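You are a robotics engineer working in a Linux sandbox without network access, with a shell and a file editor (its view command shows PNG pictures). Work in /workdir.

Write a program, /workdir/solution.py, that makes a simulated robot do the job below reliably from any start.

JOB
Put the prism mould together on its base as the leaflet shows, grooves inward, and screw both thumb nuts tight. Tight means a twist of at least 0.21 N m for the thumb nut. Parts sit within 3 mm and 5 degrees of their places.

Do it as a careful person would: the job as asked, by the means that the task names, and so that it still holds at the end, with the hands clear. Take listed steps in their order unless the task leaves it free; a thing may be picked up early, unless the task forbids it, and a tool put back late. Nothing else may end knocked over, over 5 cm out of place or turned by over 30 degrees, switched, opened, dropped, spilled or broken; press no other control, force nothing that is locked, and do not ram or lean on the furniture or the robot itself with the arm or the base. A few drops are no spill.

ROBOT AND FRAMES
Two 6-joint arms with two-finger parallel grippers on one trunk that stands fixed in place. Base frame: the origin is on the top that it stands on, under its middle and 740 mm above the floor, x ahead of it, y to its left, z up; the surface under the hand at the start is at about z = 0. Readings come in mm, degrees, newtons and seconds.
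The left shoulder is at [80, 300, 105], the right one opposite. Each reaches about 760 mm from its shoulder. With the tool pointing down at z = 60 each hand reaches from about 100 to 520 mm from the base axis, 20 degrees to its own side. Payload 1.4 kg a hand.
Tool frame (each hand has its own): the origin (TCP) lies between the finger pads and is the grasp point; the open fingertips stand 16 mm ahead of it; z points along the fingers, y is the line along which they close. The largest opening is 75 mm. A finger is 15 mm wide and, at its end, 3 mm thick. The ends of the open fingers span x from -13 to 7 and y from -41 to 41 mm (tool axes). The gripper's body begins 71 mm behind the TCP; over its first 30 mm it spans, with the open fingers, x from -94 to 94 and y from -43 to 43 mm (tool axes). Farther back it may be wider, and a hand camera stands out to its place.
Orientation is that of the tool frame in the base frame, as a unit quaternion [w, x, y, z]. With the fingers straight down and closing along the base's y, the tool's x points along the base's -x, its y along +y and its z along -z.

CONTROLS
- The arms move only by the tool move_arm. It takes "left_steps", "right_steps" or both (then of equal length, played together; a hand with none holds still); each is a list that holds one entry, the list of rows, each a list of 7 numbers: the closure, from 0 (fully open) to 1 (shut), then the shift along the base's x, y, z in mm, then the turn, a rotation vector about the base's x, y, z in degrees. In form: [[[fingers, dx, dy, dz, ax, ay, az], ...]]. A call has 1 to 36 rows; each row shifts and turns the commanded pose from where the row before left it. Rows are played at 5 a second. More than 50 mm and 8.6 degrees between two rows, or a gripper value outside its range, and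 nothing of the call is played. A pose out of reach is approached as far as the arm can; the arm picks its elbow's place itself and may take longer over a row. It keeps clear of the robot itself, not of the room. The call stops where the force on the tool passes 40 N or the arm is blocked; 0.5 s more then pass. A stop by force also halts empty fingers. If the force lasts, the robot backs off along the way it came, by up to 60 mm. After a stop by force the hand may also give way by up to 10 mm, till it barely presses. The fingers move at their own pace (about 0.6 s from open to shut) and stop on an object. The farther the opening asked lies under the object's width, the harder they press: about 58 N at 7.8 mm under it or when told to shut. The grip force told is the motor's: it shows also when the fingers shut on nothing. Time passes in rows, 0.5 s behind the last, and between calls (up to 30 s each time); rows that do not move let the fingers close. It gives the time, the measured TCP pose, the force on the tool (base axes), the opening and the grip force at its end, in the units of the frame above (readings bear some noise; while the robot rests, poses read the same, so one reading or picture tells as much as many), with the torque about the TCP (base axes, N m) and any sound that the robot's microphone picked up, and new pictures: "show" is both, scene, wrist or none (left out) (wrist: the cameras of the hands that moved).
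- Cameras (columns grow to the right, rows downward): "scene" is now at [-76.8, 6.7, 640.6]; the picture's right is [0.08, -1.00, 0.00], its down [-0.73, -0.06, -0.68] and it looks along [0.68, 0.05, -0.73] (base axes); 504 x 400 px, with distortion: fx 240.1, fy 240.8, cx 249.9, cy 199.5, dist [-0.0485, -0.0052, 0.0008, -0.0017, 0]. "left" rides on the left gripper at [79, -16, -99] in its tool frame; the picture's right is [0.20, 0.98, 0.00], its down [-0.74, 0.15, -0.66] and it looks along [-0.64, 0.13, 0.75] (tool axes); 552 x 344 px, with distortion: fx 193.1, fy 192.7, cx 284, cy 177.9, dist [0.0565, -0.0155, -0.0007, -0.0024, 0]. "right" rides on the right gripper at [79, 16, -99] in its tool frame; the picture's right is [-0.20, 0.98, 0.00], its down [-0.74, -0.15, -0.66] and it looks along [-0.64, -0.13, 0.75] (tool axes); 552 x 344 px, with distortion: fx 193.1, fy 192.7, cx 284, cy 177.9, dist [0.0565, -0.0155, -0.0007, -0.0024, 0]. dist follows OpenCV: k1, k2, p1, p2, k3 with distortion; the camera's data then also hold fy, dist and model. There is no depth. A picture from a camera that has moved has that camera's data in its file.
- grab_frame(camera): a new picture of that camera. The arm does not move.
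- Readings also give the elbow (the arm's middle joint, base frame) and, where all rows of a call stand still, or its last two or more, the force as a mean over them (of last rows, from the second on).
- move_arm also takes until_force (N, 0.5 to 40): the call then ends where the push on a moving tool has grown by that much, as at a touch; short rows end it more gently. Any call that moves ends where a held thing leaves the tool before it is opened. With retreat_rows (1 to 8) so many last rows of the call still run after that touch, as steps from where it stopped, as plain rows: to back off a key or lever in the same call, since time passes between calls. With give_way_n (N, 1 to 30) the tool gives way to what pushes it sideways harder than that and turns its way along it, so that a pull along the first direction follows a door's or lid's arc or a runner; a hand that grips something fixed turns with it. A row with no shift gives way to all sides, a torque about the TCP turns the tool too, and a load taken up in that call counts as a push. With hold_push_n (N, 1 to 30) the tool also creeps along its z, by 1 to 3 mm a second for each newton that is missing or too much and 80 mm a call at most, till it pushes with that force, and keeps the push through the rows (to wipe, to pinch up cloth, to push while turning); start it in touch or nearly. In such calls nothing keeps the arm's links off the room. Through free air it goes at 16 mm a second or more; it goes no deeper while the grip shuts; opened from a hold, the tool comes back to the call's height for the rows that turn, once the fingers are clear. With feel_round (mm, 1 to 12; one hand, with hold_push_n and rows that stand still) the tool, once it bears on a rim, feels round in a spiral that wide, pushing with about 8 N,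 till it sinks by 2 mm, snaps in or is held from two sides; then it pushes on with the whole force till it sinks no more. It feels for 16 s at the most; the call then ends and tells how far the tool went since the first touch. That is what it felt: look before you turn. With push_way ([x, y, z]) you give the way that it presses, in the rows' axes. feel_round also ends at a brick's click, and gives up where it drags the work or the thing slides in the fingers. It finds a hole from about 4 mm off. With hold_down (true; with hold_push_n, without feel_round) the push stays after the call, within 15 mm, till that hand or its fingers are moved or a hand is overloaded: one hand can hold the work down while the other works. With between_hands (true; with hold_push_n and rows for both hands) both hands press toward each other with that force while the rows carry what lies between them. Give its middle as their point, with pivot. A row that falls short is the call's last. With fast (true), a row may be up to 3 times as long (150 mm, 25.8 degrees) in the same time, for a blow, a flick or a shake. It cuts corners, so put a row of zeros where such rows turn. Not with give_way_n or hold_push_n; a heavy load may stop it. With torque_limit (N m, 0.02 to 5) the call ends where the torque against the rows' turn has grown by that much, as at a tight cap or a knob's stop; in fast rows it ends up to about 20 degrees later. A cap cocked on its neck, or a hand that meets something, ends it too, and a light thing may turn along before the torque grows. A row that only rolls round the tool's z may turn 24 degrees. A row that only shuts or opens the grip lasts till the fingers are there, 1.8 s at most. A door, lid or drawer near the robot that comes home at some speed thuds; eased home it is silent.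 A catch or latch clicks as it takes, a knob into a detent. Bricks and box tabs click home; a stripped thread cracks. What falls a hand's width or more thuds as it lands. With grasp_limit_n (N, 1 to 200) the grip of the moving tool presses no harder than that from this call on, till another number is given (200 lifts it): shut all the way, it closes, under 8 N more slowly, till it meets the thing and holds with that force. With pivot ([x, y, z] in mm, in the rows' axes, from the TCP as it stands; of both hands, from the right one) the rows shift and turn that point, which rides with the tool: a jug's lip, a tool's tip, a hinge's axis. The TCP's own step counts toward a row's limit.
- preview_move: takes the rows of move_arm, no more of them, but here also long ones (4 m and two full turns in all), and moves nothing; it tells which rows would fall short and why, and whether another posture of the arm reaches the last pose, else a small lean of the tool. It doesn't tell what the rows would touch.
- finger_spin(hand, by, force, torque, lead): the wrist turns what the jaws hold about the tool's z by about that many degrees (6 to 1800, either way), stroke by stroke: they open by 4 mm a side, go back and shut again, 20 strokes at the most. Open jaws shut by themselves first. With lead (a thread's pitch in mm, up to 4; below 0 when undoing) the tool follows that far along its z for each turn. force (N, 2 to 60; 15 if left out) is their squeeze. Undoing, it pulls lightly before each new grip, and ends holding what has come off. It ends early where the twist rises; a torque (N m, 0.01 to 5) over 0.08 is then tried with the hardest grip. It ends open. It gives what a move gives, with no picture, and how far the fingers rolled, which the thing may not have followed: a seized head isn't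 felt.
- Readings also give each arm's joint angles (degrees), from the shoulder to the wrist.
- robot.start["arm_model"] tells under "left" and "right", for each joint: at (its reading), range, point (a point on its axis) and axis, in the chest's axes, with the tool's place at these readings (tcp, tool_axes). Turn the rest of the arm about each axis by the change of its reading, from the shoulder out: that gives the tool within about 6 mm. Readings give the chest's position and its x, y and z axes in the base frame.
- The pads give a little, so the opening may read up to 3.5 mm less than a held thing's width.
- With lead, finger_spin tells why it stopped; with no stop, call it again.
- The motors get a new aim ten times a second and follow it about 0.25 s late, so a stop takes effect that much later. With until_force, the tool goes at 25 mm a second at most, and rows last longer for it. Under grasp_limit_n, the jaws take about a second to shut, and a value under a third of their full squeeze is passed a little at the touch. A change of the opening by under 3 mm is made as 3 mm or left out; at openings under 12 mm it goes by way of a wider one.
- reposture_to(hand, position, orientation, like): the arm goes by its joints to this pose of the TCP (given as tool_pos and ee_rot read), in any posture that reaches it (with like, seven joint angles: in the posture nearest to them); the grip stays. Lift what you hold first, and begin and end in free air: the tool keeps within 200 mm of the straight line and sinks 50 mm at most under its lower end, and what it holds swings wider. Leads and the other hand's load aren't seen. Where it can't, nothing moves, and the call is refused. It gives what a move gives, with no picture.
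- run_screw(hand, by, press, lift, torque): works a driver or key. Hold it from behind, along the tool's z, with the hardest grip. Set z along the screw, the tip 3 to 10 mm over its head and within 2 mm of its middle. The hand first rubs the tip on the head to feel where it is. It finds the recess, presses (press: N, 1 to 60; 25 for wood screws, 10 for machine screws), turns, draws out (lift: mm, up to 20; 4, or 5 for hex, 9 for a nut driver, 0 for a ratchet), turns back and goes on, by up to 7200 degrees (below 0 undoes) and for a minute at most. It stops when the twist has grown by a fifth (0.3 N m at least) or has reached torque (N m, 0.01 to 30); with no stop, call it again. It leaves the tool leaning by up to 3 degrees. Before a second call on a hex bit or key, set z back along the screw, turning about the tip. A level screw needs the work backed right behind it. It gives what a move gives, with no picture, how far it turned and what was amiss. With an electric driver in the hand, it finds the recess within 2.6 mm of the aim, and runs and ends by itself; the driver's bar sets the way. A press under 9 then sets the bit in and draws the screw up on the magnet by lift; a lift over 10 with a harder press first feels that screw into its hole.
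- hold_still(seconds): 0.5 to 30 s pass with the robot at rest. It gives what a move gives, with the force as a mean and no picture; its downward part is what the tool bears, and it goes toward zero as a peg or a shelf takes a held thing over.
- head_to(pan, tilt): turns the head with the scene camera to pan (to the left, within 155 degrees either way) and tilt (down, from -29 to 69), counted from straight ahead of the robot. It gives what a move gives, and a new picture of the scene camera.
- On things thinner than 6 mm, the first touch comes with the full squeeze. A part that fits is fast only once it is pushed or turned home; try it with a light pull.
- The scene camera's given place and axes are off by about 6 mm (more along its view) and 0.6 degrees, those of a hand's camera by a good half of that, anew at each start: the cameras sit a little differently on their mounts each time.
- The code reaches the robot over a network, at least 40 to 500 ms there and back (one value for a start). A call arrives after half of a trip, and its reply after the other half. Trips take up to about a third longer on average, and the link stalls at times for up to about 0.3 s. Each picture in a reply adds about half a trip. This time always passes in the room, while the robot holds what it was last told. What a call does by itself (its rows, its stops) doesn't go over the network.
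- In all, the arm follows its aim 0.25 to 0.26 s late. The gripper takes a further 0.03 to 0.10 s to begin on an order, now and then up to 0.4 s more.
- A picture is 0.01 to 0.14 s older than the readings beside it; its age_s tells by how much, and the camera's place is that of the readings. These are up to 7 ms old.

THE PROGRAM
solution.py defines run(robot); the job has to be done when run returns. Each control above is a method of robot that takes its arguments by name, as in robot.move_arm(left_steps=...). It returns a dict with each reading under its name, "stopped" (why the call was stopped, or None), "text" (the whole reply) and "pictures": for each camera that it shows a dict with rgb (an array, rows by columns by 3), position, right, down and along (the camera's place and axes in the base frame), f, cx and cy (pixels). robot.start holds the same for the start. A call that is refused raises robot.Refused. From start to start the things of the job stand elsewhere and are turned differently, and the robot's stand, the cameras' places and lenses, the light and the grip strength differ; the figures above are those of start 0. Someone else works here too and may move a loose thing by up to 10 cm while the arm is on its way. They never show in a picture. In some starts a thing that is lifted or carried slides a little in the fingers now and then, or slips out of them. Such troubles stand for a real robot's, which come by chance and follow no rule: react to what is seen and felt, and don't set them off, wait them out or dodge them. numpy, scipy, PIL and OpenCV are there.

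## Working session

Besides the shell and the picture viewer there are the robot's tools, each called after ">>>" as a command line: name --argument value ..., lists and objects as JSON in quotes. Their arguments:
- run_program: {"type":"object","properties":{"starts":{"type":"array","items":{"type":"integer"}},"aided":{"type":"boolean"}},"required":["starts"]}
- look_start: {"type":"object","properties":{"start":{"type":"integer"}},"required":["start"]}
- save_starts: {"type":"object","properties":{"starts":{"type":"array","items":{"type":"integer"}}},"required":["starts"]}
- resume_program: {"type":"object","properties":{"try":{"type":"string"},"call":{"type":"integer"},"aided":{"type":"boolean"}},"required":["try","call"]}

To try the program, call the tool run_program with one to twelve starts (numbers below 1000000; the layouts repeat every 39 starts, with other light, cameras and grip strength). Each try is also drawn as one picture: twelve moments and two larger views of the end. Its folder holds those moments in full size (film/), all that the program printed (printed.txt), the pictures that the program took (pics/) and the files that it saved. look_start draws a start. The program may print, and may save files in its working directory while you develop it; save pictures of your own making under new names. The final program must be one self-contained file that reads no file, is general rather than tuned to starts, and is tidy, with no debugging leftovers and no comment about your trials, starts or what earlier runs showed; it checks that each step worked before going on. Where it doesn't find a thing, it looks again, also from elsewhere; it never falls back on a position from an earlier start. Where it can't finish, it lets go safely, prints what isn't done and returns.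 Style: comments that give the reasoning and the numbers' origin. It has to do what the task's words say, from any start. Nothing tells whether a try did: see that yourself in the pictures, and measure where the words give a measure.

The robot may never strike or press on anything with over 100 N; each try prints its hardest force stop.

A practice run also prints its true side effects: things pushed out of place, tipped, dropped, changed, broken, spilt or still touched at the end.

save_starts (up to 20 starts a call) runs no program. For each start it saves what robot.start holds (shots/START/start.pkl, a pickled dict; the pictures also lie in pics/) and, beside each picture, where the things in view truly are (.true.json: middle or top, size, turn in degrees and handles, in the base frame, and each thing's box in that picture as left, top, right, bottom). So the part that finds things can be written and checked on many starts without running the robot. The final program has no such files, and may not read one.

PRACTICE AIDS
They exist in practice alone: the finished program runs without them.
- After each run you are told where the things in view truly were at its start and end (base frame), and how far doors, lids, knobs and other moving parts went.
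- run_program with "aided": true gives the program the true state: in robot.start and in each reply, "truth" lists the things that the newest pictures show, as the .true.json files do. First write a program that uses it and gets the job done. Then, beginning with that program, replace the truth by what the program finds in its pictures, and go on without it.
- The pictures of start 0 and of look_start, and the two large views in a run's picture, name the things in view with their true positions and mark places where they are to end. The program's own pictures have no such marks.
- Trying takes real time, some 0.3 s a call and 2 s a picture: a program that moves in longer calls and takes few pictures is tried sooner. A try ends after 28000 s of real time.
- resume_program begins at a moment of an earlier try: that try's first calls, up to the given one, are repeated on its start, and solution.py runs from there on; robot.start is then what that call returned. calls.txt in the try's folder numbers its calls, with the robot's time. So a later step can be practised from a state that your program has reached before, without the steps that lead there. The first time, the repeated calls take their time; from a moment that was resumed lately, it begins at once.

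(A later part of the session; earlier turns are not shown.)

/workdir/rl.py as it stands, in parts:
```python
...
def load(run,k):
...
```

>>> run_program --starts '[109,110,111,112,113,114,115,116,117,118,119,214]'

```text
start 109: the program ran to its end; ended at 1552 s after 679 calls; force stops 0; side effects: none; picture: runs/042_start109/film.png
truly, at the start (base frame, mm): prism mould base middle [319.0, 51.0, 51.0], turned -93.0 degrees; mould wall middle [290.0, 326.0, 24.0], turned -90.0 degrees; mould wall middle [340.0, 334.0, 24.0], turned -90.0 degrees; mould wall middle [390.0, 326.0, 24.0], turned -90.0 degrees; mould wall middle [440.0, 334.0, 24.0], turned -90.0 degrees; grooved end plate middle [240.0, 330.0, 24.0], turned 0.0 degrees; grooved end plate middle [238.0, -280.0, 24.0], turned 0.0 degrees; filling hopper middle [398.0, -280.0, 18.0], turned -90.0 degrees; spacer collar middle [283.0, -180.0, 16.0], turned -90.0 degrees; spacer collar middle [283.0, -245.0, 16.0], turned -90.0 degrees; thumb nut middle [283.0, -315.0, 12.0], turned -90.0 degrees; thumb nut middle [283.0, -380.0, 12.0], turned -90.0 degrees; wall tray middle [345.0, 330.0, 6.0], turned -90.0 degrees; hopper tray middle [345.0, -280.0, 6.0], turned -90.0 degrees; prism mould leaflet middle [599.0, 9.0, 133.0], turned -90.0 degrees
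truly, at the end (base frame, mm): prism mould base middle [320.0, 51.0, 51.0], turned -93.0 degrees; mould wall middle [344.0, 51.0, 30.0], turned 87.0 degrees; mould wall middle [294.0, 53.0, 30.0], turned 87.0 degrees; mould wall middle [394.0, 48.0, 30.0], turned 87.0 degrees; mould wall middle [245.0, 56.0, 30.0], turned 87.0 degrees; grooved end plate middle [324.0, 137.0, 30.0], turned 87.0 degrees; grooved end plate middle [314.0, -34.0, 30.0], turned -93.0 degrees; filling hopper middle [319.0, 51.0, 64.0], turned -93.0 degrees; spacer collar middle [312.0, -67.0, 70.0], turned -135.0 degrees; spacer collar middle [325.0, 170.0, 70.0], turned 8.0 degrees; thumb nut middle [313.0, -66.0, 90.0], turned -108.0 degrees; thumb nut middle [326.0, 169.0, 90.0], turned -1.0 degrees; wall tray middle [345.0, 330.0, 6.0], turned -90.0 degrees; hopper tray middle [345.0, -280.0, 6.0], turned -90.0 degrees; chest of test sheets this monday drawer middle [375.0, -766.0, 24.0], slid to 0.0 (shut 0.0, open 260.0); delivery note middle [440.0, -765.0, 122.0], its own corners [[327.0, -704.0, 122.0], [345.0, -851.0, 122.0], [553.0, -826.0, 122.0], [535.0, -679.0, 122.0]], 100% lying open
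truly, parts that move: chest of test sheets this monday drawer slides from 0 (shut) to 260 (open) mm: 0 at the start, 0 to 0 on the way, 0 at the end; chest of test sheets this tuesday drawer slides from 0 (shut) to 260 (open) mm: 0 at the start, 0 to 0 on the way, 0 at the end

start 110: the program ran to its end; ended at 1642 s after 718 calls; force stops 0; side effects: none; picture: runs/042_start110/film.png
truly, at the start (base frame, mm): prism mould base middle [307.0, 48.0, 51.0], turned -84.0 degrees; mould wall middle [290.0, 326.0, 24.0], turned -90.0 degrees; mould wall middle [340.0, 334.0, 24.0], turned -90.0 degrees; mould wall middle [390.0, 326.0, 24.0], turned -90.0 degrees; mould wall middle [440.0, 334.0, 24.0], turned -90.0 degrees; grooved end plate middle [240.0, 330.0, 24.0], turned 0.0 degrees; grooved end plate middle [238.0, -280.0, 24.0], turned 0.0 degrees; filling hopper middle [398.0, -280.0, 18.0], turned -90.0 degrees; spacer collar middle [296.0, -194.0, 16.0], turned 146.0 degrees; spacer collar middle [283.0, -245.0, 16.0], turned -90.0 degrees; thumb nut middle [283.0, -315.0, 12.0], turned -90.0 degrees; thumb nut middle [283.0, -380.0, 12.0], turned -90.0 degrees; wall tray middle [345.0, 330.0, 6.0], turned -90.0 degrees; hopper tray middle [345.0, -280.0, 6.0], turned -90.0 degrees; prism mould leaflet middle [605.0, 40.0, 133.0], turned -90.0 degrees
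truly, at the end (base frame, mm): prism mould base middle [307.0, 48.0, 51.0], turned -84.0 degrees; mould wall middle [331.0, 51.0, 30.0], turned 96.0 degrees; mould wall middle [282.0, 46.0, 30.0], turned 96.0 degrees; mould wall middle [381.0, 56.0, 30.0], turned 96.0 degrees; mould wall middle [232.0, 42.0, 30.0], turned 96.0 degrees; grooved end plate middle [298.0, 134.0, 30.0], turned 96.0 degrees; grooved end plate middle [315.0, -37.0, 30.0], turned -85.0 degrees; filling hopper middle [307.0, 48.0, 64.0], turned -85.0 degrees; spacer collar middle [318.0, -69.0, 70.0], turned 130.0 degrees; spacer collar middle [295.0, 166.0, 70.0], turned 4.0 degrees; thumb nut middle [318.0, -69.0, 90.0], turned 4.0 degrees; thumb nut middle [295.0, 166.0, 90.0], turned 32.0 degrees; wall tray middle [345.0, 330.0, 6.0], turned -90.0 degrees; hopper tray middle [345.0, -280.0, 6.0], turned -90.0 degrees; delivery note middle [440.0, -765.0, 122.0], its own corners [[327.0, -704.0, 122.0], [345.0, -851.0, 122.0], [553.0, -826.0, 122.0], [535.0, -679.0, 122.0]], 100% lying open; chest of test sheets this tuesday drawer middle [375.0, -766.0, -101.0], slid to 0.0 (shut 0.0, open 260.0)
truly, parts that move: chest of test sheets this monday drawer slides from 0 (shut) to 260 (open) mm: 0 at the start, 0 to 0 on the way, 0 at the end; chest of test sheets this tuesday drawer slides from 0 (shut) to 260 (open) mm: 0 at the start, 0 to 0 on the way, 0 at the end
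Trouble: stopped in row 6 (left hand): the held thing left the tool; the commanded pose is now the measured one

start 111: the program ran to its end; ended at 1898 s after 754 calls; force stops 0; side effects: none; picture: runs/042_start111/film.png
truly, at the start (base frame, mm): prism mould base middle [338.0, 49.0, 51.0], turned -85.0 degrees; mould wall middle [290.0, 326.0, 24.0], turned -90.0 degrees; mould wall middle [340.0, 334.0, 24.0], turned -90.0 degrees; mould wall middle [390.0, 326.0, 24.0], turned -90.0 degrees; mould wall middle [440.0, 334.0, 24.0], turned -90.0 degrees; grooved end plate middle [240.0, 330.0, 24.0], turned 0.0 degrees; grooved end plate middle [238.0, -280.0, 24.0], turned 0.0 degrees; filling hopper middle [398.0, -280.0, 18.0], turned -90.0 degrees; spacer collar middle [293.0, -176.0, 16.0], turned -139.0 degrees; spacer collar middle [283.0, -245.0, 16.0], turned -90.0 degrees; thumb nut middle [283.0, -315.0, 12.0], turned -90.0 degrees; thumb nut middle [283.0, -380.0, 12.0], turned -90.0 degrees; wall tray middle [345.0, 330.0, 6.0], turned -90.0 degrees; hopper tray middle [345.0, -280.0, 6.0], turned -90.0 degrees; prism mould leaflet middle [605.0, 40.0, 133.0], turned -90.0 degrees
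truly, at the end (base frame, mm): prism mould base middle [338.0, 49.0, 51.0], turned -85.0 degrees; mould wall middle [312.0, 47.0, 30.0], turned 96.0 degrees; mould wall middle [362.0, 51.0, 30.0], turned 95.0 degrees; mould wall middle [412.0, 56.0, 30.0], turned 95.0 degrees; mould wall middle [263.0, 43.0, 30.0], turned 95.0 degrees; grooved end plate middle [329.0, 135.0, 30.0], turned 95.0 degrees; grooved end plate middle [345.0, -37.0, 30.0], turned -85.0 degrees; filling hopper middle [338.0, 49.0, 64.0], turned -85.0 degrees; spacer collar middle [348.0, -69.0, 70.0], turned -14.0 degrees; spacer collar middle [326.0, 167.0, 70.0], turned 13.0 degrees; thumb nut middle [349.0, -68.0, 90.0], turned 66.0 degrees; thumb nut middle [327.0, 167.0, 90.0], turned -21.0 degrees; wall tray middle [345.0, 330.0, 6.0], turned -90.0 degrees; hopper tray middle [345.0, -280.0, 6.0], turned -90.0 degrees; chest of test sheets this monday drawer middle [375.0, -766.0, 24.0], slid to 0.0 (shut 0.0, open 260.0); chest of test sheets this tuesday drawer middle [375.0, -766.0, -101.0], slid to 0.0 (shut 0.0, open 260.0)
truly, parts that move: chest of test sheets this monday drawer slides from 0 (shut) to 260 (open) mm: 0 at the start, 0 to 0 on the way, 0 at the end; platform scale tare button slides from 0 (shut) to 2 (open) mm: -0 at the start, -0 to -0 on the way, -0 at the end; chest of test sheets this tuesday drawer slides from 0 (shut) to 260 (open) mm: 0 at the start, 0 to 0 on the way, 0 at the end
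Trouble: stopped in row 6 (right hand): the held thing left the tool; the commanded pose is now the measured one
Trouble: stopped in row 6 (right hand): the held thing left the tool; the commanded pose is now the measured one
Trouble: stopped in row 5 (left hand): the held thing left the tool; the commanded pose is now the measured one

start 112: the program ran to its end; ended at 1676 s after 774 calls; force stops 0; side effects: none; picture: runs/042_start112/film.png
truly, at the start (base frame, mm): prism mould base middle [325.0, 49.0, 51.0], turned -89.0 degrees; mould wall middle [290.0, 326.0, 24.0], turned -90.0 degrees; mould wall middle [340.0, 334.0, 24.0], turned -90.0 degrees; mould wall middle [390.0, 326.0, 24.0], turned -90.0 degrees; mould wall middle [440.0, 334.0, 24.0], turned -90.0 degrees; grooved end plate middle [240.0, 330.0, 24.0], turned 0.0 degrees; grooved end plate middle [238.0, -280.0, 24.0], turned 0.0 degrees; filling hopper middle [398.0, -280.0, 18.0], turned -90.0 degrees; spacer collar middle [288.0, -165.0, 16.0], turned 160.0 degrees; spacer collar middle [283.0, -245.0, 16.0], turned -90.0 degrees; thumb nut middle [283.0, -315.0, 12.0], turned -90.0 degrees; thumb nut middle [283.0, -380.0, 12.0], turned -90.0 degrees; wall tray middle [345.0, 330.0, 6.0], turned -90.0 degrees; hopper tray middle [345.0, -280.0, 6.0], turned -90.0 degrees; prism mould leaflet middle [600.0, 32.0, 133.0], turned -89.0 degrees
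truly, at the end (base frame, mm): prism mould base middle [325.0, 49.0, 51.0], turned -89.0 degrees; mould wall middle [350.0, 49.0, 30.0], turned 91.0 degrees; mould wall middle [299.0, 49.0, 30.0], turned 91.0 degrees; mould wall middle [399.0, 51.0, 30.0], turned 91.0 degrees; mould wall middle [250.0, 48.0, 30.0], turned 91.0 degrees; grooved end plate middle [323.0, 135.0, 30.0], turned 91.0 degrees; grooved end plate middle [326.0, -37.0, 30.0], turned -89.0 degrees; filling hopper middle [324.0, 49.0, 64.0], turned -89.0 degrees; spacer collar middle [327.0, -69.0, 70.0], turned 58.0 degrees; spacer collar middle [322.0, 167.0, 70.0], turned 6.0 degrees; thumb nut middle [327.0, -69.0, 90.0], turned -150.0 degrees; thumb nut middle [322.0, 167.0, 90.0], turned 0.0 degrees; wall tray middle [345.0, 330.0, 6.0], turned -90.0 degrees; hopper tray middle [345.0, -280.0, 6.0], turned -90.0 degrees; chest of test sheets this monday drawer middle [375.0, -766.0, 24.0], slid to 0.0 (shut 0.0, open 260.0); delivery note middle [440.0, -765.0, 122.0], its own corners [[327.0, -704.0, 122.0], [345.0, -851.0, 122.0], [553.0, -826.0, 122.0], [535.0, -679.0, 122.0]], 100% lying open
truly, parts that move: chest of test sheets this monday drawer slides from 0 (shut) to 260 (open) mm: 0 at the start, 0 to 0 on the way, 0 at the end; chest of test sheets this tuesday drawer slides from 0 (shut) to 260 (open) mm: 0 at the start, 0 to 0 on the way, 0 at the end

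start 113: the program ran to its end; ended at 1724 s after 696 calls; force stops 0; side effects: none; picture: runs/042_start113/film.png
truly, at the start (base frame, mm): prism mould base middle [303.0, 55.0, 51.0], turned -91.0 degrees; mould wall middle [290.0, 326.0, 24.0], turned -90.0 degrees; mould wall middle [340.0, 334.0, 24.0], turned -90.0 degrees; mould wall middle [390.0, 326.0, 24.0], turned -90.0 degrees; mould wall middle [445.0, 359.0, 24.0], turned 72.0 degrees; grooved end plate middle [240.0, 330.0, 24.0], turned 0.0 degrees; grooved end plate middle [238.0, -280.0, 24.0], turned 0.0 degrees; filling hopper middle [398.0, -280.0, 18.0], turned -90.0 degrees; spacer collar middle [278.0, -205.0, 16.0], turned 30.0 degrees; spacer collar middle [283.0, -245.0, 16.0], turned -90.0 degrees; thumb nut middle [283.0, -315.0, 12.0], turned -90.0 degrees; thumb nut middle [283.0, -380.0, 12.0], turned -90.0 degrees; wall tray middle [345.0, 330.0, 6.0], turned -90.0 degrees; hopper tray middle [345.0, -280.0, 6.0], turned -90.0 degrees; prism mould leaflet middle [605.0, 40.0, 133.0], turned -90.0 degrees
truly, at the end (base frame, mm): prism mould base middle [303.0, 55.0, 51.0], turned -91.0 degrees; mould wall middle [328.0, 54.0, 30.0], turned 89.0 degrees; mould wall middle [277.0, 55.0, 30.0], turned 89.0 degrees; mould wall middle [377.0, 53.0, 30.0], turned 89.0 degrees; mould wall middle [228.0, 57.0, 30.0], turned -92.0 degrees; grooved end plate middle [305.0, 140.0, 30.0], turned 89.0 degrees; grooved end plate middle [301.0, -32.0, 30.0], turned -91.0 degrees; filling hopper middle [303.0, 55.0, 64.0], turned -91.0 degrees; spacer collar middle [300.0, -64.0, 70.0], turned -62.0 degrees; spacer collar middle [305.0, 172.0, 70.0], turned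 26.0 degrees; thumb nut middle [300.0, -63.0, 90.0], turned 36.0 degrees; thumb nut middle [306.0, 173.0, 90.0], turned -15.0 degrees; wall tray middle [345.0, 330.0, 6.0], turned -90.0 degrees; hopper tray middle [345.0, -280.0, 6.0], turned -90.0 degrees; delivery note middle [440.0, -765.0, 122.0], its own corners [[327.0, -704.0, 122.0], [345.0, -851.0, 122.0], [553.0, -826.0, 122.0], [535.0, -679.0, 122.0]], 100% lying open; chest of test sheets this tuesday drawer middle [375.0, -766.0, -101.0], slid to 0.0 (shut 0.0, open 260.0)
truly, parts that move: chest of test sheets this monday drawer slides from 0 (shut) to 260 (open) mm: 0 at the start, 0 to 0 on the way, 0 at the end; chest of test sheets this tuesday drawer slides from 0 (shut) to 260 (open) mm: 0 at the start, 0 to 0 on the way, 0 at the end

start 114: the program ran to its end; ended at 1593 s after 756 calls; force stops 0; side effects: none; picture: runs/042_start114/film.png
truly, at the start (base frame, mm): prism mould base middle [346.0, 41.0, 51.0], turned -93.0 degrees; mould wall middle [290.0, 326.0, 24.0], turned -90.0 degrees; mould wall middle [340.0, 334.0, 24.0], turned -90.0 degrees; mould wall middle [390.0, 326.0, 24.0], turned -90.0 degrees; mould wall middle [440.0, 334.0, 24.0], turned -90.0 degrees; grooved end plate middle [240.0, 330.0, 24.0], turned 0.0 degrees; grooved end plate middle [238.0, -280.0, 24.0], turned 0.0 degrees; filling hopper middle [398.0, -280.0, 18.0], turned -90.0 degrees; spacer collar middle [283.0, -180.0, 16.0], turned -90.0 degrees; spacer collar middle [283.0, -245.0, 16.0], turned -90.0 degrees; thumb nut middle [283.0, -315.0, 12.0], turned -90.0 degrees; thumb nut middle [283.0, -380.0, 12.0], turned -90.0 degrees; wall tray middle [345.0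, 330.0, 6.0], turned -90.0 degrees; hopper tray middle [345.0, -280.0, 6.0], turned -90.0 degrees; prism mould leaflet middle [605.0, 40.0, 133.0], turned -90.0 degrees
truly, at the end (base frame, mm): prism mould base middle [346.0, 41.0, 51.0], turned -93.0 degrees; mould wall middle [321.0, 41.0, 30.0], turned 87.0 degrees; mould wall middle [371.0, 39.0, 30.0], turned 87.0 degrees; mould wall middle [421.0, 38.0, 30.0], turned 87.0 degrees; mould wall middle [272.0, 45.0, 30.0], turned 87.0 degrees; grooved end plate middle [350.0, 127.0, 30.0], turned 87.0 degrees; grooved end plate middle [342.0, -45.0, 30.0], turned -93.0 degrees; filling hopper middle [347.0, 41.0, 64.0], turned -93.0 degrees; spacer collar middle [340.0, -77.0, 70.0], turned -168.0 degrees; spacer collar middle [352.0, 158.0, 70.0], turned -65.0 degrees; thumb nut middle [341.0, -77.0, 90.0], turned 33.0 degrees; thumb nut middle [352.0, 159.0, 90.0], turned 96.0 degrees; wall tray middle [345.0, 330.0, 6.0], turned -90.0 degrees; hopper tray middle [345.0, -280.0, 6.0], turned -90.0 degrees; chest of test sheets this monday drawer middle [375.0, -766.0, 24.0], slid to 0.0 (shut 0.0, open 260.0); delivery note middle [440.0, -765.0, 122.0], its own corners [[327.0, -704.0, 122.0], [345.0, -851.0, 122.0], [553.0, -826.0, 122.0], [535.0, -679.0, 122.0]], 100% lying open
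truly, parts that move: chest of test sheets this monday drawer slides from 0 (shut) to 260 (open) mm: 0 at the start, 0 to 0 on the way, 0 at the end; chest of test sheets this tuesday drawer slides from 0 (shut) to 260 (open) mm: 0 at the start, 0 to 0 on the way, 0 at the end

start 115: the program ran to its end; ended at 1856 s after 811 calls; force stops 0; side effects: none; picture: runs/042_start115/film.png
truly, at the start (base frame, mm): prism mould base middle [288.0, 78.0, 51.0], turned -88.0 degrees; mould wall middle [240.0, 376.0, 24.0], turned -90.0 degrees; mould wall middle [290.0, 384.0, 24.0], turned -90.0 degrees; mould wall middle [340.0, 376.0, 24.0], turned -90.0 degrees; mould wall middle [404.0, 362.0, 24.0], turned -79.0 degrees; grooved end plate middle [190.0, 380.0, 24.0], turned 0.0 degrees; grooved end plate middle [188.0, -230.0, 24.0], turned 0.0 degrees; filling hopper middle [348.0, -230.0, 18.0], turned -90.0 degrees; spacer collar middle [233.0, -130.0, 16.0], turned -90.0 degrees; spacer collar middle [233.0, -195.0, 16.0], turned -90.0 degrees; thumb nut middle [233.0, -265.0, 12.0], turned -90.0 degrees; thumb nut middle [233.0, -330.0, 12.0], turned -90.0 degrees; wall tray middle [295.0, 380.0, 6.0], turned -90.0 degrees; hopper tray middle [295.0, -230.0, 6.0], turned -90.0 degrees; prism mould leaflet middle [549.0, 71.0, 133.0], turned -90.0 degrees; platform scale tare button middle [790.0, -343.0, -5.0], slid to -0.0 (shut 0.0, open 2.0)
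truly, at the end (base frame, mm): prism mould base middle [288.0, 78.0, 51.0], turned -88.0 degrees; mould wall middle [264.0, 77.0, 30.0], turned 93.0 degrees; mould wall middle [213.0, 75.0, 30.0], turned 93.0 degrees; mould wall middle [314.0, 79.0, 30.0], turned 93.0 degrees; mould wall middle [364.0, 81.0, 30.0], turned -87.0 degrees; grooved end plate middle [285.0, 163.0, 30.0], turned 93.0 degrees; grooved end plate middle [292.0, -9.0, 30.0], turned -88.0 degrees; filling hopper middle [287.0, 77.0, 64.0], turned -88.0 degrees; spacer collar middle [293.0, -40.0, 70.0], turned -99.0 degrees; spacer collar middle [283.0, 195.0, 70.0], turned -51.0 degrees; thumb nut middle [293.0, -40.0, 90.0], turned -40.0 degrees; thumb nut middle [283.0, 195.0, 90.0], turned 27.0 degrees; wall tray middle [295.0, 380.0, 6.0], turned -90.0 degrees; hopper tray middle [295.0, -230.0, 6.0], turned -90.0 degrees; chest of test sheets this monday drawer middle [325.0, -716.0, 24.0], slid to 0.0 (shut 0.0, open 260.0); delivery note middle [390.0, -715.0, 122.0], its own corners [[277.0, -654.0, 122.0], [295.0, -801.0, 122.0], [503.0, -776.0, 122.0], [485.0, -629.0, 122.0]], 100% lying open
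truly, parts that move: platform scale tare button slides from 0 (shut) to 2 (open) mm: -0 at the start, -0 to -0 on the way, -0 at the end; chest of test sheets this monday drawer slides from 0 (shut) to 260 (open) mm: 0 at the start, 0 to 0 on the way, 0 at the end; chest of test sheets this tuesday drawer slides from 0 (shut) to 260 (open) mm: 0 at the start, 0 to 0 on the way, 0 at the end
Trouble: the nut does not go in
Trouble: the nut is not where it was expected

start 116: the program ran to its end; ended at 1664 s after 710 calls; force stops 0; side effects: none; picture: runs/042_start116/film.png
truly, at the start (base frame, mm): prism mould base middle [331.0, 41.0, 51.0], turned -91.0 degrees; mould wall middle [290.0, 326.0, 24.0], turned -90.0 degrees; mould wall middle [340.0, 334.0, 24.0], turned -90.0 degrees; mould wall middle [390.0, 326.0, 24.0], turned -90.0 degrees; mould wall middle [432.0, 360.0, 24.0], turned 91.0 degrees; grooved end plate middle [240.0, 330.0, 24.0], turned 0.0 degrees; grooved end plate middle [238.0, -280.0, 24.0], turned 0.0 degrees; filling hopper middle [398.0, -280.0, 18.0], turned -90.0 degrees; spacer collar middle [283.0, -180.0, 16.0], turned -90.0 degrees; spacer collar middle [283.0, -245.0, 16.0], turned -90.0 degrees; thumb nut middle [283.0, -315.0, 12.0], turned -90.0 degrees; thumb nut middle [283.0, -380.0, 12.0], turned -90.0 degrees; wall tray middle [345.0, 330.0, 6.0], turned -90.0 degrees; hopper tray middle [345.0, -280.0, 6.0], turned -90.0 degrees; prism mould leaflet middle [605.0, 46.0, 133.0], turned -90.0 degrees
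truly, at the end (base frame, mm): prism mould base middle [331.0, 41.0, 51.0], turned -91.0 degrees; mould wall middle [356.0, 41.0, 30.0], turned 89.0 degrees; mould wall middle [306.0, 42.0, 30.0], turned 89.0 degrees; mould wall middle [406.0, 40.0, 30.0], turned 89.0 degrees; mould wall middle [256.0, 43.0, 30.0], turned -91.0 degrees; grooved end plate middle [332.0, 127.0, 30.0], turned 89.0 degrees; grooved end plate middle [330.0, -45.0, 30.0], turned -91.0 degrees; filling hopper middle [331.0, 42.0, 64.0], turned -91.0 degrees; spacer collar middle [329.0, -77.0, 70.0], turned -41.0 degrees; spacer collar middle [332.0, 159.0, 70.0], turned 15.0 degrees; thumb nut middle [329.0, -77.0, 90.0], turned -34.0 degrees; thumb nut middle [333.0, 159.0, 90.0], turned 128.0 degrees; wall tray middle [345.0, 330.0, 6.0], turned -90.0 degrees; hopper tray middle [345.0, -280.0, 6.0], turned -90.0 degrees; chest of test sheets this monday drawer middle [375.0, -766.0, 24.0], slid to 0.0 (shut 0.0, open 260.0); delivery note middle [440.0, -765.0, 122.0], its own corners [[327.0, -704.0, 122.0], [345.0, -851.0, 122.0], [553.0, -826.0, 122.0], [535.0, -679.0, 122.0]], 100% lying open
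truly, parts that move: chest of test sheets this monday drawer slides from 0 (shut) to 260 (open) mm: 0 at the start, 0 to 0 on the way, 0 at the end; chest of test sheets this tuesday drawer slides from 0 (shut) to 260 (open) mm: 0 at the start, 0 to 0 on the way, 0 at the end

start 117: the program ran to its end; ended at 1797 s after 757 calls; force stops 0; side effects: none; picture: runs/042_start117/film.png
truly, at the start (base frame, mm): prism mould base middle [336.0, 44.0, 51.0], turned -91.0 degrees; mould wall middle [290.0, 326.0, 24.0], turned -90.0 degrees; mould wall middle [340.0, 334.0, 24.0], turned -90.0 degrees; mould wall middle [390.0, 326.0, 24.0], turned -90.0 degrees; mould wall middle [440.0, 334.0, 24.0], turned -90.0 degrees; grooved end plate middle [240.0, 330.0, 24.0], turned 0.0 degrees; grooved end plate middle [238.0, -280.0, 24.0], turned 0.0 degrees; filling hopper middle [398.0, -280.0, 18.0], turned -90.0 degrees; spacer collar middle [283.0, -180.0, 16.0], turned -90.0 degrees; spacer collar middle [283.0, -245.0, 16.0], turned -90.0 degrees; thumb nut middle [283.0, -315.0, 12.0], turned -90.0 degrees; thumb nut middle [283.0, -380.0, 12.0], turned -90.0 degrees; wall tray middle [345.0, 330.0, 6.0], turned -90.0 degrees; hopper tray middle [345.0, -280.0, 6.0], turned -90.0 degrees; prism mould leaflet middle [606.0, 36.0, 133.0], turned -90.0 degrees
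truly, at the end (base frame, mm): prism mould base middle [336.0, 44.0, 51.0], turned -91.0 degrees; mould wall middle [312.0, 45.0, 30.0], turned 88.0 degrees; mould wall middle [362.0, 43.0, 30.0], turned 89.0 degrees; mould wall middle [412.0, 42.0, 30.0], turned 89.0 degrees; mould wall middle [261.0, 46.0, 30.0], turned 89.0 degrees; grooved end plate middle [338.0, 130.0, 30.0], turned 88.0 degrees; grooved end plate middle [335.0, -42.0, 30.0], turned -91.0 degrees; filling hopper middle [336.0, 43.0, 64.0], turned -91.0 degrees; spacer collar middle [333.0, -74.0, 70.0], turned -167.0 degrees; spacer collar middle [338.0, 162.0, 70.0], turned 45.0 degrees; thumb nut middle [334.0, -74.0, 90.0], turned 60.0 degrees; thumb nut middle [339.0, 162.0, 90.0], turned -22.0 degrees; wall tray middle [345.0, 330.0, 6.0], turned -90.0 degrees; hopper tray middle [345.0, -280.0, 6.0], turned -90.0 degrees; delivery note middle [440.0, -765.0, 122.0], its own corners [[327.0, -704.0, 122.0], [345.0, -851.0, 122.0], [553.0, -826.0, 122.0], [535.0, -679.0, 122.0]], 100% lying open; chest of test sheets this tuesday drawer middle [375.0, -766.0, -101.0], slid to 0.0 (shut 0.0, open 260.0)
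truly, parts that move: chest of test sheets this monday drawer slides from 0 (shut) to 260 (open) mm: 0 at the start, 0 to 0 on the way, 0 at the end; chest of test sheets this tuesday drawer slides from 0 (shut) to 260 (open) mm: 0 at the start, 0 to 0 on the way, 0 at the end
Trouble: the collar is not where it was expected

start 118: the program ran to its end; ended at 1842 s after 732 calls; force stops 0; side effects: none; picture: runs/042_start118/film.png
truly, at the start (base frame, mm): prism mould base middle [311.0, 82.0, 51.0], turned -93.0 degrees; mould wall middle [240.0, 376.0, 24.0], turned -90.0 degrees; mould wall middle [290.0, 384.0, 24.0], turned -90.0 degrees; mould wall middle [340.0, 376.0, 24.0], turned -90.0 degrees; mould wall middle [393.0, 361.0, 24.0], turned -98.0 degrees; grooved end plate middle [190.0, 380.0, 24.0], turned 0.0 degrees; grooved end plate middle [188.0, -230.0, 24.0], turned 0.0 degrees; filling hopper middle [348.0, -230.0, 18.0], turned -90.0 degrees; spacer collar middle [233.0, -130.0, 16.0], turned -90.0 degrees; spacer collar middle [233.0, -195.0, 16.0], turned -90.0 degrees; thumb nut middle [233.0, -265.0, 12.0], turned -90.0 degrees; thumb nut middle [233.0, -330.0, 12.0], turned -90.0 degrees; hopper tray middle [295.0, -230.0, 6.0], turned -90.0 degrees; wall tray middle [295.0, 380.0, 6.0], turned -90.0 degrees; prism mould leaflet middle [555.0, 90.0, 133.0], turned -90.0 degrees; platform scale tare button middle [790.0, -343.0, -5.0], slid to -0.0 (shut 0.0, open 2.0)
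truly, at the end (base frame, mm): prism mould base middle [311.0, 82.0, 51.0], turned -93.0 degrees; mould wall middle [286.0, 84.0, 30.0], turned 87.0 degrees; mould wall middle [235.0, 87.0, 30.0], turned 87.0 degrees; mould wall middle [336.0, 81.0, 30.0], turned 87.0 degrees; mould wall middle [385.0, 78.0, 30.0], turned 87.0 degrees; grooved end plate middle [315.0, 168.0, 30.0], turned 87.0 degrees; grooved end plate middle [307.0, -4.0, 30.0], turned -93.0 degrees; filling hopper middle [311.0, 82.0, 64.0], turned -93.0 degrees; spacer collar middle [304.0, -36.0, 70.0], turned 28.0 degrees; spacer collar middle [316.0, 200.0, 70.0], turned -3.0 degrees; thumb nut middle [305.0, -35.0, 90.0], turned 55.0 degrees; thumb nut middle [316.0, 200.0, 90.0], turned -8.0 degrees; wall tray middle [295.0, 380.0, 6.0], turned -90.0 degrees; hopper tray middle [295.0, -230.0, 6.0], turned -90.0 degrees; chest of test sheets this monday drawer middle [325.0, -716.0, 24.0], slid to 0.0 (shut 0.0, open 260.0); delivery note middle [390.0, -715.0, 122.0], its own corners [[277.0, -654.0, 122.0], [295.0, -801.0, 122.0], [503.0, -776.0, 122.0], [485.0, -629.0, 122.0]], 100% lying open
truly, parts that move: platform scale tare button slides from 0 (shut) to 2 (open) mm: -0 at the start, -0 to -0 on the way, -0 at the end; chest of test sheets this monday drawer slides from 0 (shut) to 260 (open) mm: 0 at the start, 0 to 0 on the way, 0 at the end; chest of test sheets this tuesday drawer slides from 0 (shut) to 260 (open) mm: 0 at the start, 0 to 0 on the way, 0 at the end
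Trouble: stopped in row 6 (right hand): the held thing left the tool; the commanded pose is now the measured one

start 119: the program ran to its end; ended at 1525 s after 630 calls; force stops 0; side effects: none; picture: runs/042_start119/film.png
truly, at the start (base frame, mm): prism mould base middle [307.0, 91.0, 51.0], turned -89.0 degrees; mould wall middle [240.0, 376.0, 24.0], turned -90.0 degrees; mould wall middle [290.0, 384.0, 24.0], turned -90.0 degrees; mould wall middle [340.0, 376.0, 24.0], turned -90.0 degrees; mould wall middle [390.0, 384.0, 24.0], turned -90.0 degrees; grooved end plate middle [190.0, 380.0, 24.0], turned 0.0 degrees; grooved end plate middle [188.0, -230.0, 24.0], turned 0.0 degrees; filling hopper middle [348.0, -230.0, 18.0], turned -90.0 degrees; spacer collar middle [233.0, -130.0, 16.0], turned -90.0 degrees; spacer collar middle [233.0, -195.0, 16.0], turned -90.0 degrees; thumb nut middle [233.0, -265.0, 12.0], turned -90.0 degrees; thumb nut middle [233.0, -330.0, 12.0], turned -90.0 degrees; hopper tray middle [295.0, -230.0, 6.0], turned -90.0 degrees; wall tray middle [295.0, 380.0, 6.0], turned -90.0 degrees; prism mould leaflet middle [550.0, 101.0, 133.0], turned -89.0 degrees; platform scale tare button middle [790.0, -343.0, -5.0], slid to -0.0 (shut 0.0, open 2.0)
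truly, at the end (base frame, mm): prism mould base middle [307.0, 91.0, 51.0], turned -89.0 degrees; mould wall middle [282.0, 90.0, 30.0], turned 92.0 degrees; mould wall middle [331.0, 92.0, 30.0], turned 92.0 degrees; mould wall middle [382.0, 93.0, 30.0], turned 92.0 degrees; mould wall middle [232.0, 89.0, 30.0], turned 92.0 degrees; grooved end plate middle [304.0, 177.0, 30.0], turned 91.0 degrees; grooved end plate middle [309.0, 5.0, 30.0], turned -89.0 degrees; filling hopper middle [307.0, 91.0, 64.0], turned -89.0 degrees; spacer collar middle [309.0, -28.0, 70.0], turned -169.0 degrees; spacer collar middle [303.0, 209.0, 70.0], turned -42.0 degrees; thumb nut middle [310.0, -27.0, 90.0], turned -130.0 degrees; thumb nut middle [304.0, 209.0, 90.0], turned -30.0 degrees; wall tray middle [295.0, 380.0, 6.0], turned -90.0 degrees; hopper tray middle [295.0, -230.0, 6.0], turned -90.0 degrees; chest of test sheets this monday drawer middle [325.0, -716.0, 24.0], slid to 0.0 (shut 0.0, open 260.0); delivery note middle [390.0, -715.0, 122.0], its own corners [[277.0, -654.0, 122.0], [295.0, -801.0, 122.0], [503.0, -776.0, 122.0], [485.0, -629.0, 122.0]], 100% lying open
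truly, parts that move: platform scale tare button slides from 0 (shut) to 2 (open) mm: -0 at the start, -0 to -0 on the way, -0 at the end; chest of test sheets this monday drawer slides from 0 (shut) to 260 (open) mm: 0 at the start, 0 to 0 on the way, 0 at the end; chest of test sheets this tuesday drawer slides from 0 (shut) to 260 (open) mm: 0 at the start, 0 to 0 on the way, 0 at the end

start 214: the program ran to its end; ended at 860 s after 354 calls; force stops 2, the hardest at 44 N; side effects: none; picture: runs/042_start214/film.png
truly, at the start (base frame, mm): prism mould base middle [324.0, 52.0, 51.0], turned -90.0 degrees; mould wall middle [290.0, 326.0, 24.0], turned -90.0 degrees; mould wall middle [340.0, 334.0, 24.0], turned -90.0 degrees; mould wall middle [390.0, 326.0, 24.0], turned -90.0 degrees; mould wall middle [448.0, 301.0, 24.0], turned -86.0 degrees; grooved end plate middle [240.0, 330.0, 24.0], turned 0.0 degrees; grooved end plate middle [238.0, -280.0, 24.0], turned 0.0 degrees; filling hopper middle [398.0, -280.0, 18.0], turned -90.0 degrees; spacer collar middle [283.0, -180.0, 16.0], turned -90.0 degrees; spacer collar middle [283.0, -245.0, 16.0], turned -90.0 degrees; thumb nut middle [283.0, -380.0, 12.0], turned -90.0 degrees; wall tray middle [345.0, 330.0, 6.0], turned -90.0 degrees; hopper tray middle [345.0, -280.0, 6.0], turned -90.0 degrees; prism mould leaflet middle [603.0, 81.0, 133.0], turned -91.0 degrees
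truly, at the end (base frame, mm): prism mould base middle [326.0, 80.0, 51.0], turned -91.0 degrees; mould wall middle [293.0, 330.0, 24.0], turned -91.0 degrees; mould wall middle [342.0, 338.0, 24.0], turned -91.0 degrees; mould wall middle [392.0, 329.0, 24.0], turned -91.0 degrees; mould wall middle [450.0, 303.0, 24.0], turned -87.0 degrees; grooved end plate middle [264.0, 364.0, 14.0], turned 89.0 degrees; grooved end plate middle [238.0, -280.0, 24.0], turned 0.0 degrees; filling hopper middle [398.0, -280.0, 18.0], turned -90.0 degrees; spacer collar middle [283.0, -180.0, 16.0], turned -90.0 degrees; spacer collar middle [283.0, -245.0, 16.0], turned -90.0 degrees; thumb nut middle [167.0, -347.0, 8.0], turned 5.0 degrees; thumb nut middle [283.0, -380.0, 12.0], turned -90.0 degrees; wall tray middle [348.0, 335.0, 6.0], turned -91.0 degrees; hopper tray middle [345.0, -280.0, 6.0], turned -90.0 degrees; chest of test sheets this monday drawer middle [375.0, -766.0, 24.0], slid to 0.0 (shut 0.0, open 260.0); delivery note middle [440.0, -765.0, 122.0], its own corners [[327.0, -704.0, 122.0], [345.0, -851.0, 122.0], [553.0, -826.0, 122.0], [535.0, -679.0, 122.0]], 100% lying open
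truly, parts that move: chest of test sheets this monday drawer slides from 0 (shut) to 260 (open) mm: 0 at the start, 0 to 0 on the way, 0 at the end; chest of test sheets this tuesday drawer slides from 0 (shut) to 260 (open) mm: 0 at the start, 0 to 0 on the way, 0 at the end
Trouble: stopped in row 3 (left hand): the force on the tool passed its limit at 40 N (the readings are from after the stop); the commanded pose is now the measured one
Trouble: the hand does not get round the plate
Trouble: the base is not where it was expected
Trouble: the plate does not go in
Trouble: stopped in row 4 (left hand): the force on the tool passed its limit at 44 N (the readings are from after the stop); the commanded pose is now the measured one
Trouble: the hand does not get round the supine plate
Trouble: no hand can take the plate
Trouble: no hand can take the plate
Not done: put the plate at 1 in its place; put the plate at -1 in its place; put the wall at 75.0 in its place; put the wall at 25.0 in its place; put the wall at -25.0 in its place; put the wall at -75.0 in its place; put the hopper at 0 in its place; put the collar at -1 in its place; put the collar at 1 in its place; put the nut at -1 in its place; screw the nut at -1 down; put the nut at 1 in its place; screw the nut at 1 down; tighten both nuts
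```

```bash
cd /workdir; sed -n 1,40p runs/042_start214/calls.txt | cut -c1-200; ls runs/042_start214/pics | grep png | head -60 | tr '\n' ' '
```

```text
1 1.9 s move_arm
2 3.2 s move_arm
3 6.5 s move_arm
4 9.8 s move_arm
5 10.0 s grab_frame
6 17.7 s move_arm
7 18.6 s move_arm
8 25.0 s move_arm
9 30.3 s move_arm
10 31.2 s move_arm
11 38.4 s move_arm
12 44.5 s move_arm
13 45.4 s move_arm
14 48.1 s move_arm
15 49.9 s move_arm
16 50.8 s move_arm
17 53.8 s move_arm
18 54.7 s move_arm
19 57.2 s move_arm
20 58.5 s move_arm
21 60.4 s move_arm
22 61.3 s move_arm
23 69.2 s move_arm
24 70.1 s move_arm
25 73.5 s move_arm
26 74.3 s move_arm
27 77.5 s move_arm
28 79.0 s move_arm
29 80.5 s move_arm
30 81.9 s move_arm
31 83.4 s move_arm
32 84.9 s move_arm
33 86.4 s move_arm
34 88.3 s move_arm
35 89.8 s move_arm
36 91.3 s move_arm
37 92.2 s move_arm
38 94.8 s move_arm
39 96.3 s move_arm
40 97.8 s move_arm
000_left.png 000_right.png 000_scene.png 006_scene.png 009_left.png 014_right.png 019_left.png 020_left.png 023_left.png 025_left.png 030_left.png 033_left.png 035_left.png 049_left.png 069_left.png 072_left.png 086_left.png 099_left.png 112_left.png 128_left.png 131_left.png 138_left.png 148_scene.png 150_left.png 154_right.png 158_left.png 159_left.png 161_left.png 162_left.png 165_left.png 166_left.png 169_left.png 171_left.png 179_scene.png 181_left.png 185_right.png 188_left.png 189_left.png 192_left.png 193_left.png 195_left.png 196_left.png 198_left.png 201_left.png 204_left.png 206_left.png 208_left.png 211_left.png 220_scene.png 222_left.png 225_right.png 229_left.png 230_left.png 232_left.png 233_left.png 236_left.png 237_left.png 239_left.png 241_left.png 244_left.png 
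```

View /workdir/runs/042_start214/film.png

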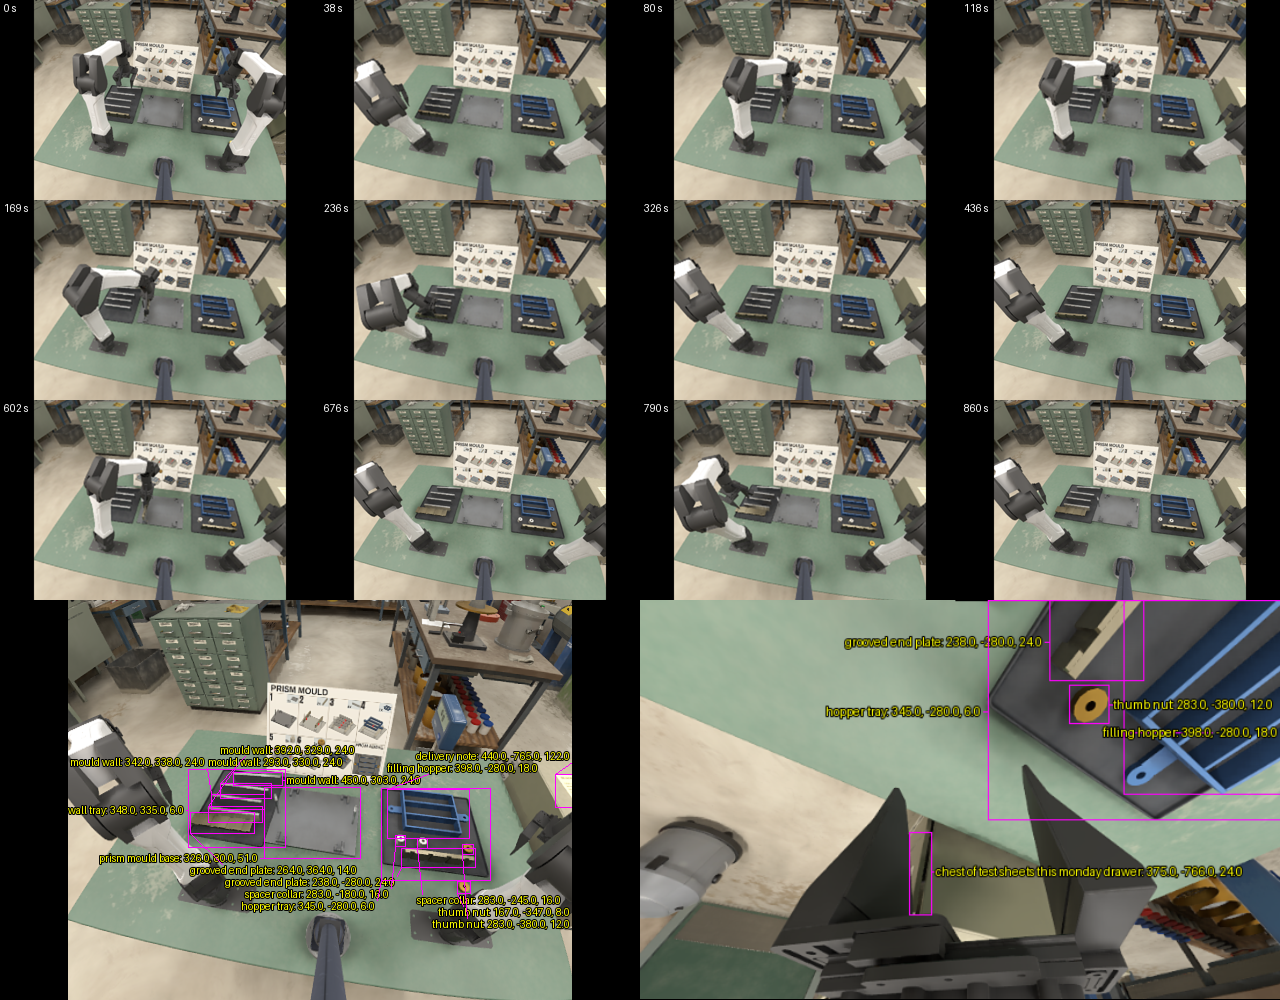

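```bash
cd /workdir; python -c "
import cv2,numpy as np,json
d='runs/042_start214/pics/'
names=['009_left','020_left','030_left','033_left','035_left','049_left','069_left','072_left','086_left','099_left','128_left','138_left']
for n in names: j=json.load(open(d+n+'.json')); print(n,j['position'],j['along'],j['right'])
ims=[cv2.putText(cv2.imread(d+n+'.png'),n,(5,20),0,0.6,(0,0,255),2) for n in names]
cv2.imwrite('v/f214.png',np.vstack([np.hstack(ims[i:i+3]) for i in (0,3,6,9)]))
"; awk '{printf "%s:%s ",$1,$2; if($4!="move_arm") printf "(%s) ",$4}' runs/042_start214/calls.txt | cut -c1-1900
```

```text
009_left [197.5, 96.8, 233.5] [0.6295, 0.123, -0.7672] [-0.1981, 0.9802, -0.0053]
020_left [212.9, 407.1, 176.8] [0.149, -0.6702, -0.7271] [0.9776, 0.2108, 0.0059]
030_left [215.3, 395.5, 156.2] [0.161, -0.667, -0.7274] [0.9739, 0.2265, 0.0079]
033_left [268.7, 124.9, 170.8] [0.642, 0.0987, -0.7603] [-0.2083, 0.9769, -0.0491]
035_left [264.6, 135.9, 155.0] [0.6154, 0.0921, -0.7828] [-0.2062, 0.9774, -0.0471]
049_left [267.1, 135.0, 153.3] [0.6247, 0.0936, -0.7752] [-0.1987, 0.9792, -0.0418]
069_left [260.5, 135.0, 144.8] [0.6765, 0.0918, -0.7307] [-0.1931, 0.9796, -0.0557]
072_left [256.8, 134.1, 141.3] [0.7039, 0.1017, -0.7031] [-0.193, 0.9799, -0.0515]
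086_left [259.3, 133.4, 132.5] [0.7509, 0.1013, -0.6526] [-0.1887, 0.9798, -0.0651]
099_left [256.6, 134.3, 118.5] [0.8239, 0.0849, -0.5604] [-0.1824, 0.9759, -0.1204]
128_left [255.6, 126.7, 74.8] [0.9598, 0.0571, -0.2748] [-0.1224, 0.9663, -0.2267]
138_left [205.1, 442.3, 61.3] [0.2281, -0.9552, -0.1887] [0.9451, 0.2639, -0.193]
1:1.9 2:3.2 3:6.5 4:9.8 5:10.0 (grab_frame) 6:17.7 7:18.6 8:25.0 9:30.3 10:31.2 11:38.4 12:44.5 13:45.4 14:48.1 15:49.9 16:50.8 17:53.8 18:54.7 19:57.2 20:58.5 21:60.4 22:61.3 23:69.2 24:70.1 25:73.5 26:74.3 27:77.5 28:79.0 29:80.5 30:81.9 31:83.4 32:84.9 33:86.4 34:88.3 35:89.8 36:91.3 37:92.2 38:94.8 39:96.3 40:97.8 41:99.2 42:101.1 43:102.6 44:104.1 45:106.0 46:107.9 47:109.4 48:111.1 49:112.8 50:114.5 51:117.5 52:118.4 53:121.3 54:122.2 55:123.1 56:125.7 57:127.2 58:129.1 59:130.5 60:132.4 61:133.9 62:135.8 63:137.3 64:139.2 65:141.1 66:142.0 67:145.0 68:146.9 69:148.4 70:150.3 71:152.2 72:154.1 73:156.2 74:158.1 75:159.9 76:161.8 77:162.7 78:165.6 79:167.1 80:168.8 81:170.4 82:171.8 83:173.3 84:174.8 85:176.7 86:178.2 87:179.7 88:180.6 89:183.4 90:185.2 91:186.7 92:188.2 93:189.7 94:191.2 95:193.1 96:194.6 97:196.1 98:197.6 99:199.2 100:200.9 101:203.8 102:204.7 103:208.4 104:209.4 105:210.3 106:212.7 107:213.6 (reposture_to) 108:221.8 109:223.1 110:224.0 111:227.2 112:229.1 113:231.1 114:232.0 115:233.3 116:235.6 117:238.3 118:245.0 119:245.2 (grab_frame) 120:252.4 121:253.3 122:259.5 123:264.6 124:265.4 125:271.7 126:274.4 127:275.3 128:276.9 129:287.2 130:288.1 131:289.7 132:300.2 133:301.1 134:303.1 135:305.2 136:306.1 137:308.7 138:309.6 139:311.9 140:313.8 141:315.3 142:316.8 143:319.9 144:325.8 145:326.0 (grab_frame) 146:333.4 147:334.3 148:340.3 149:345.4 150:346.3 151:352.5 152:355.2 153:356.1 154:357.7 155:369.0 156:369.9 157:371.5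 158:381.8 159:382.7 160:384.7 161:386.9 162:387.8 163:390.5 164:391.4 165:393.6 166:395.5 167:396.4 168:404.2 169:405.1 170:408.1 171:409.0 172:417.5 173:418.4 174:421.0 175:422.3 176:423.6 177:424.5 178:425.8 179:427.9 180:430.1 181:435.6 182:435.8 (grab_frame) 183:442.9 184:443.8 185:449.8 186:454.9 187:455.8 188:462.0 189:464.7 190:465.6 191:467.1 192:476.7 193:477.6 194:478.9 195:488.4 196:489.3 197:491.0 198:493.2 199:49
```

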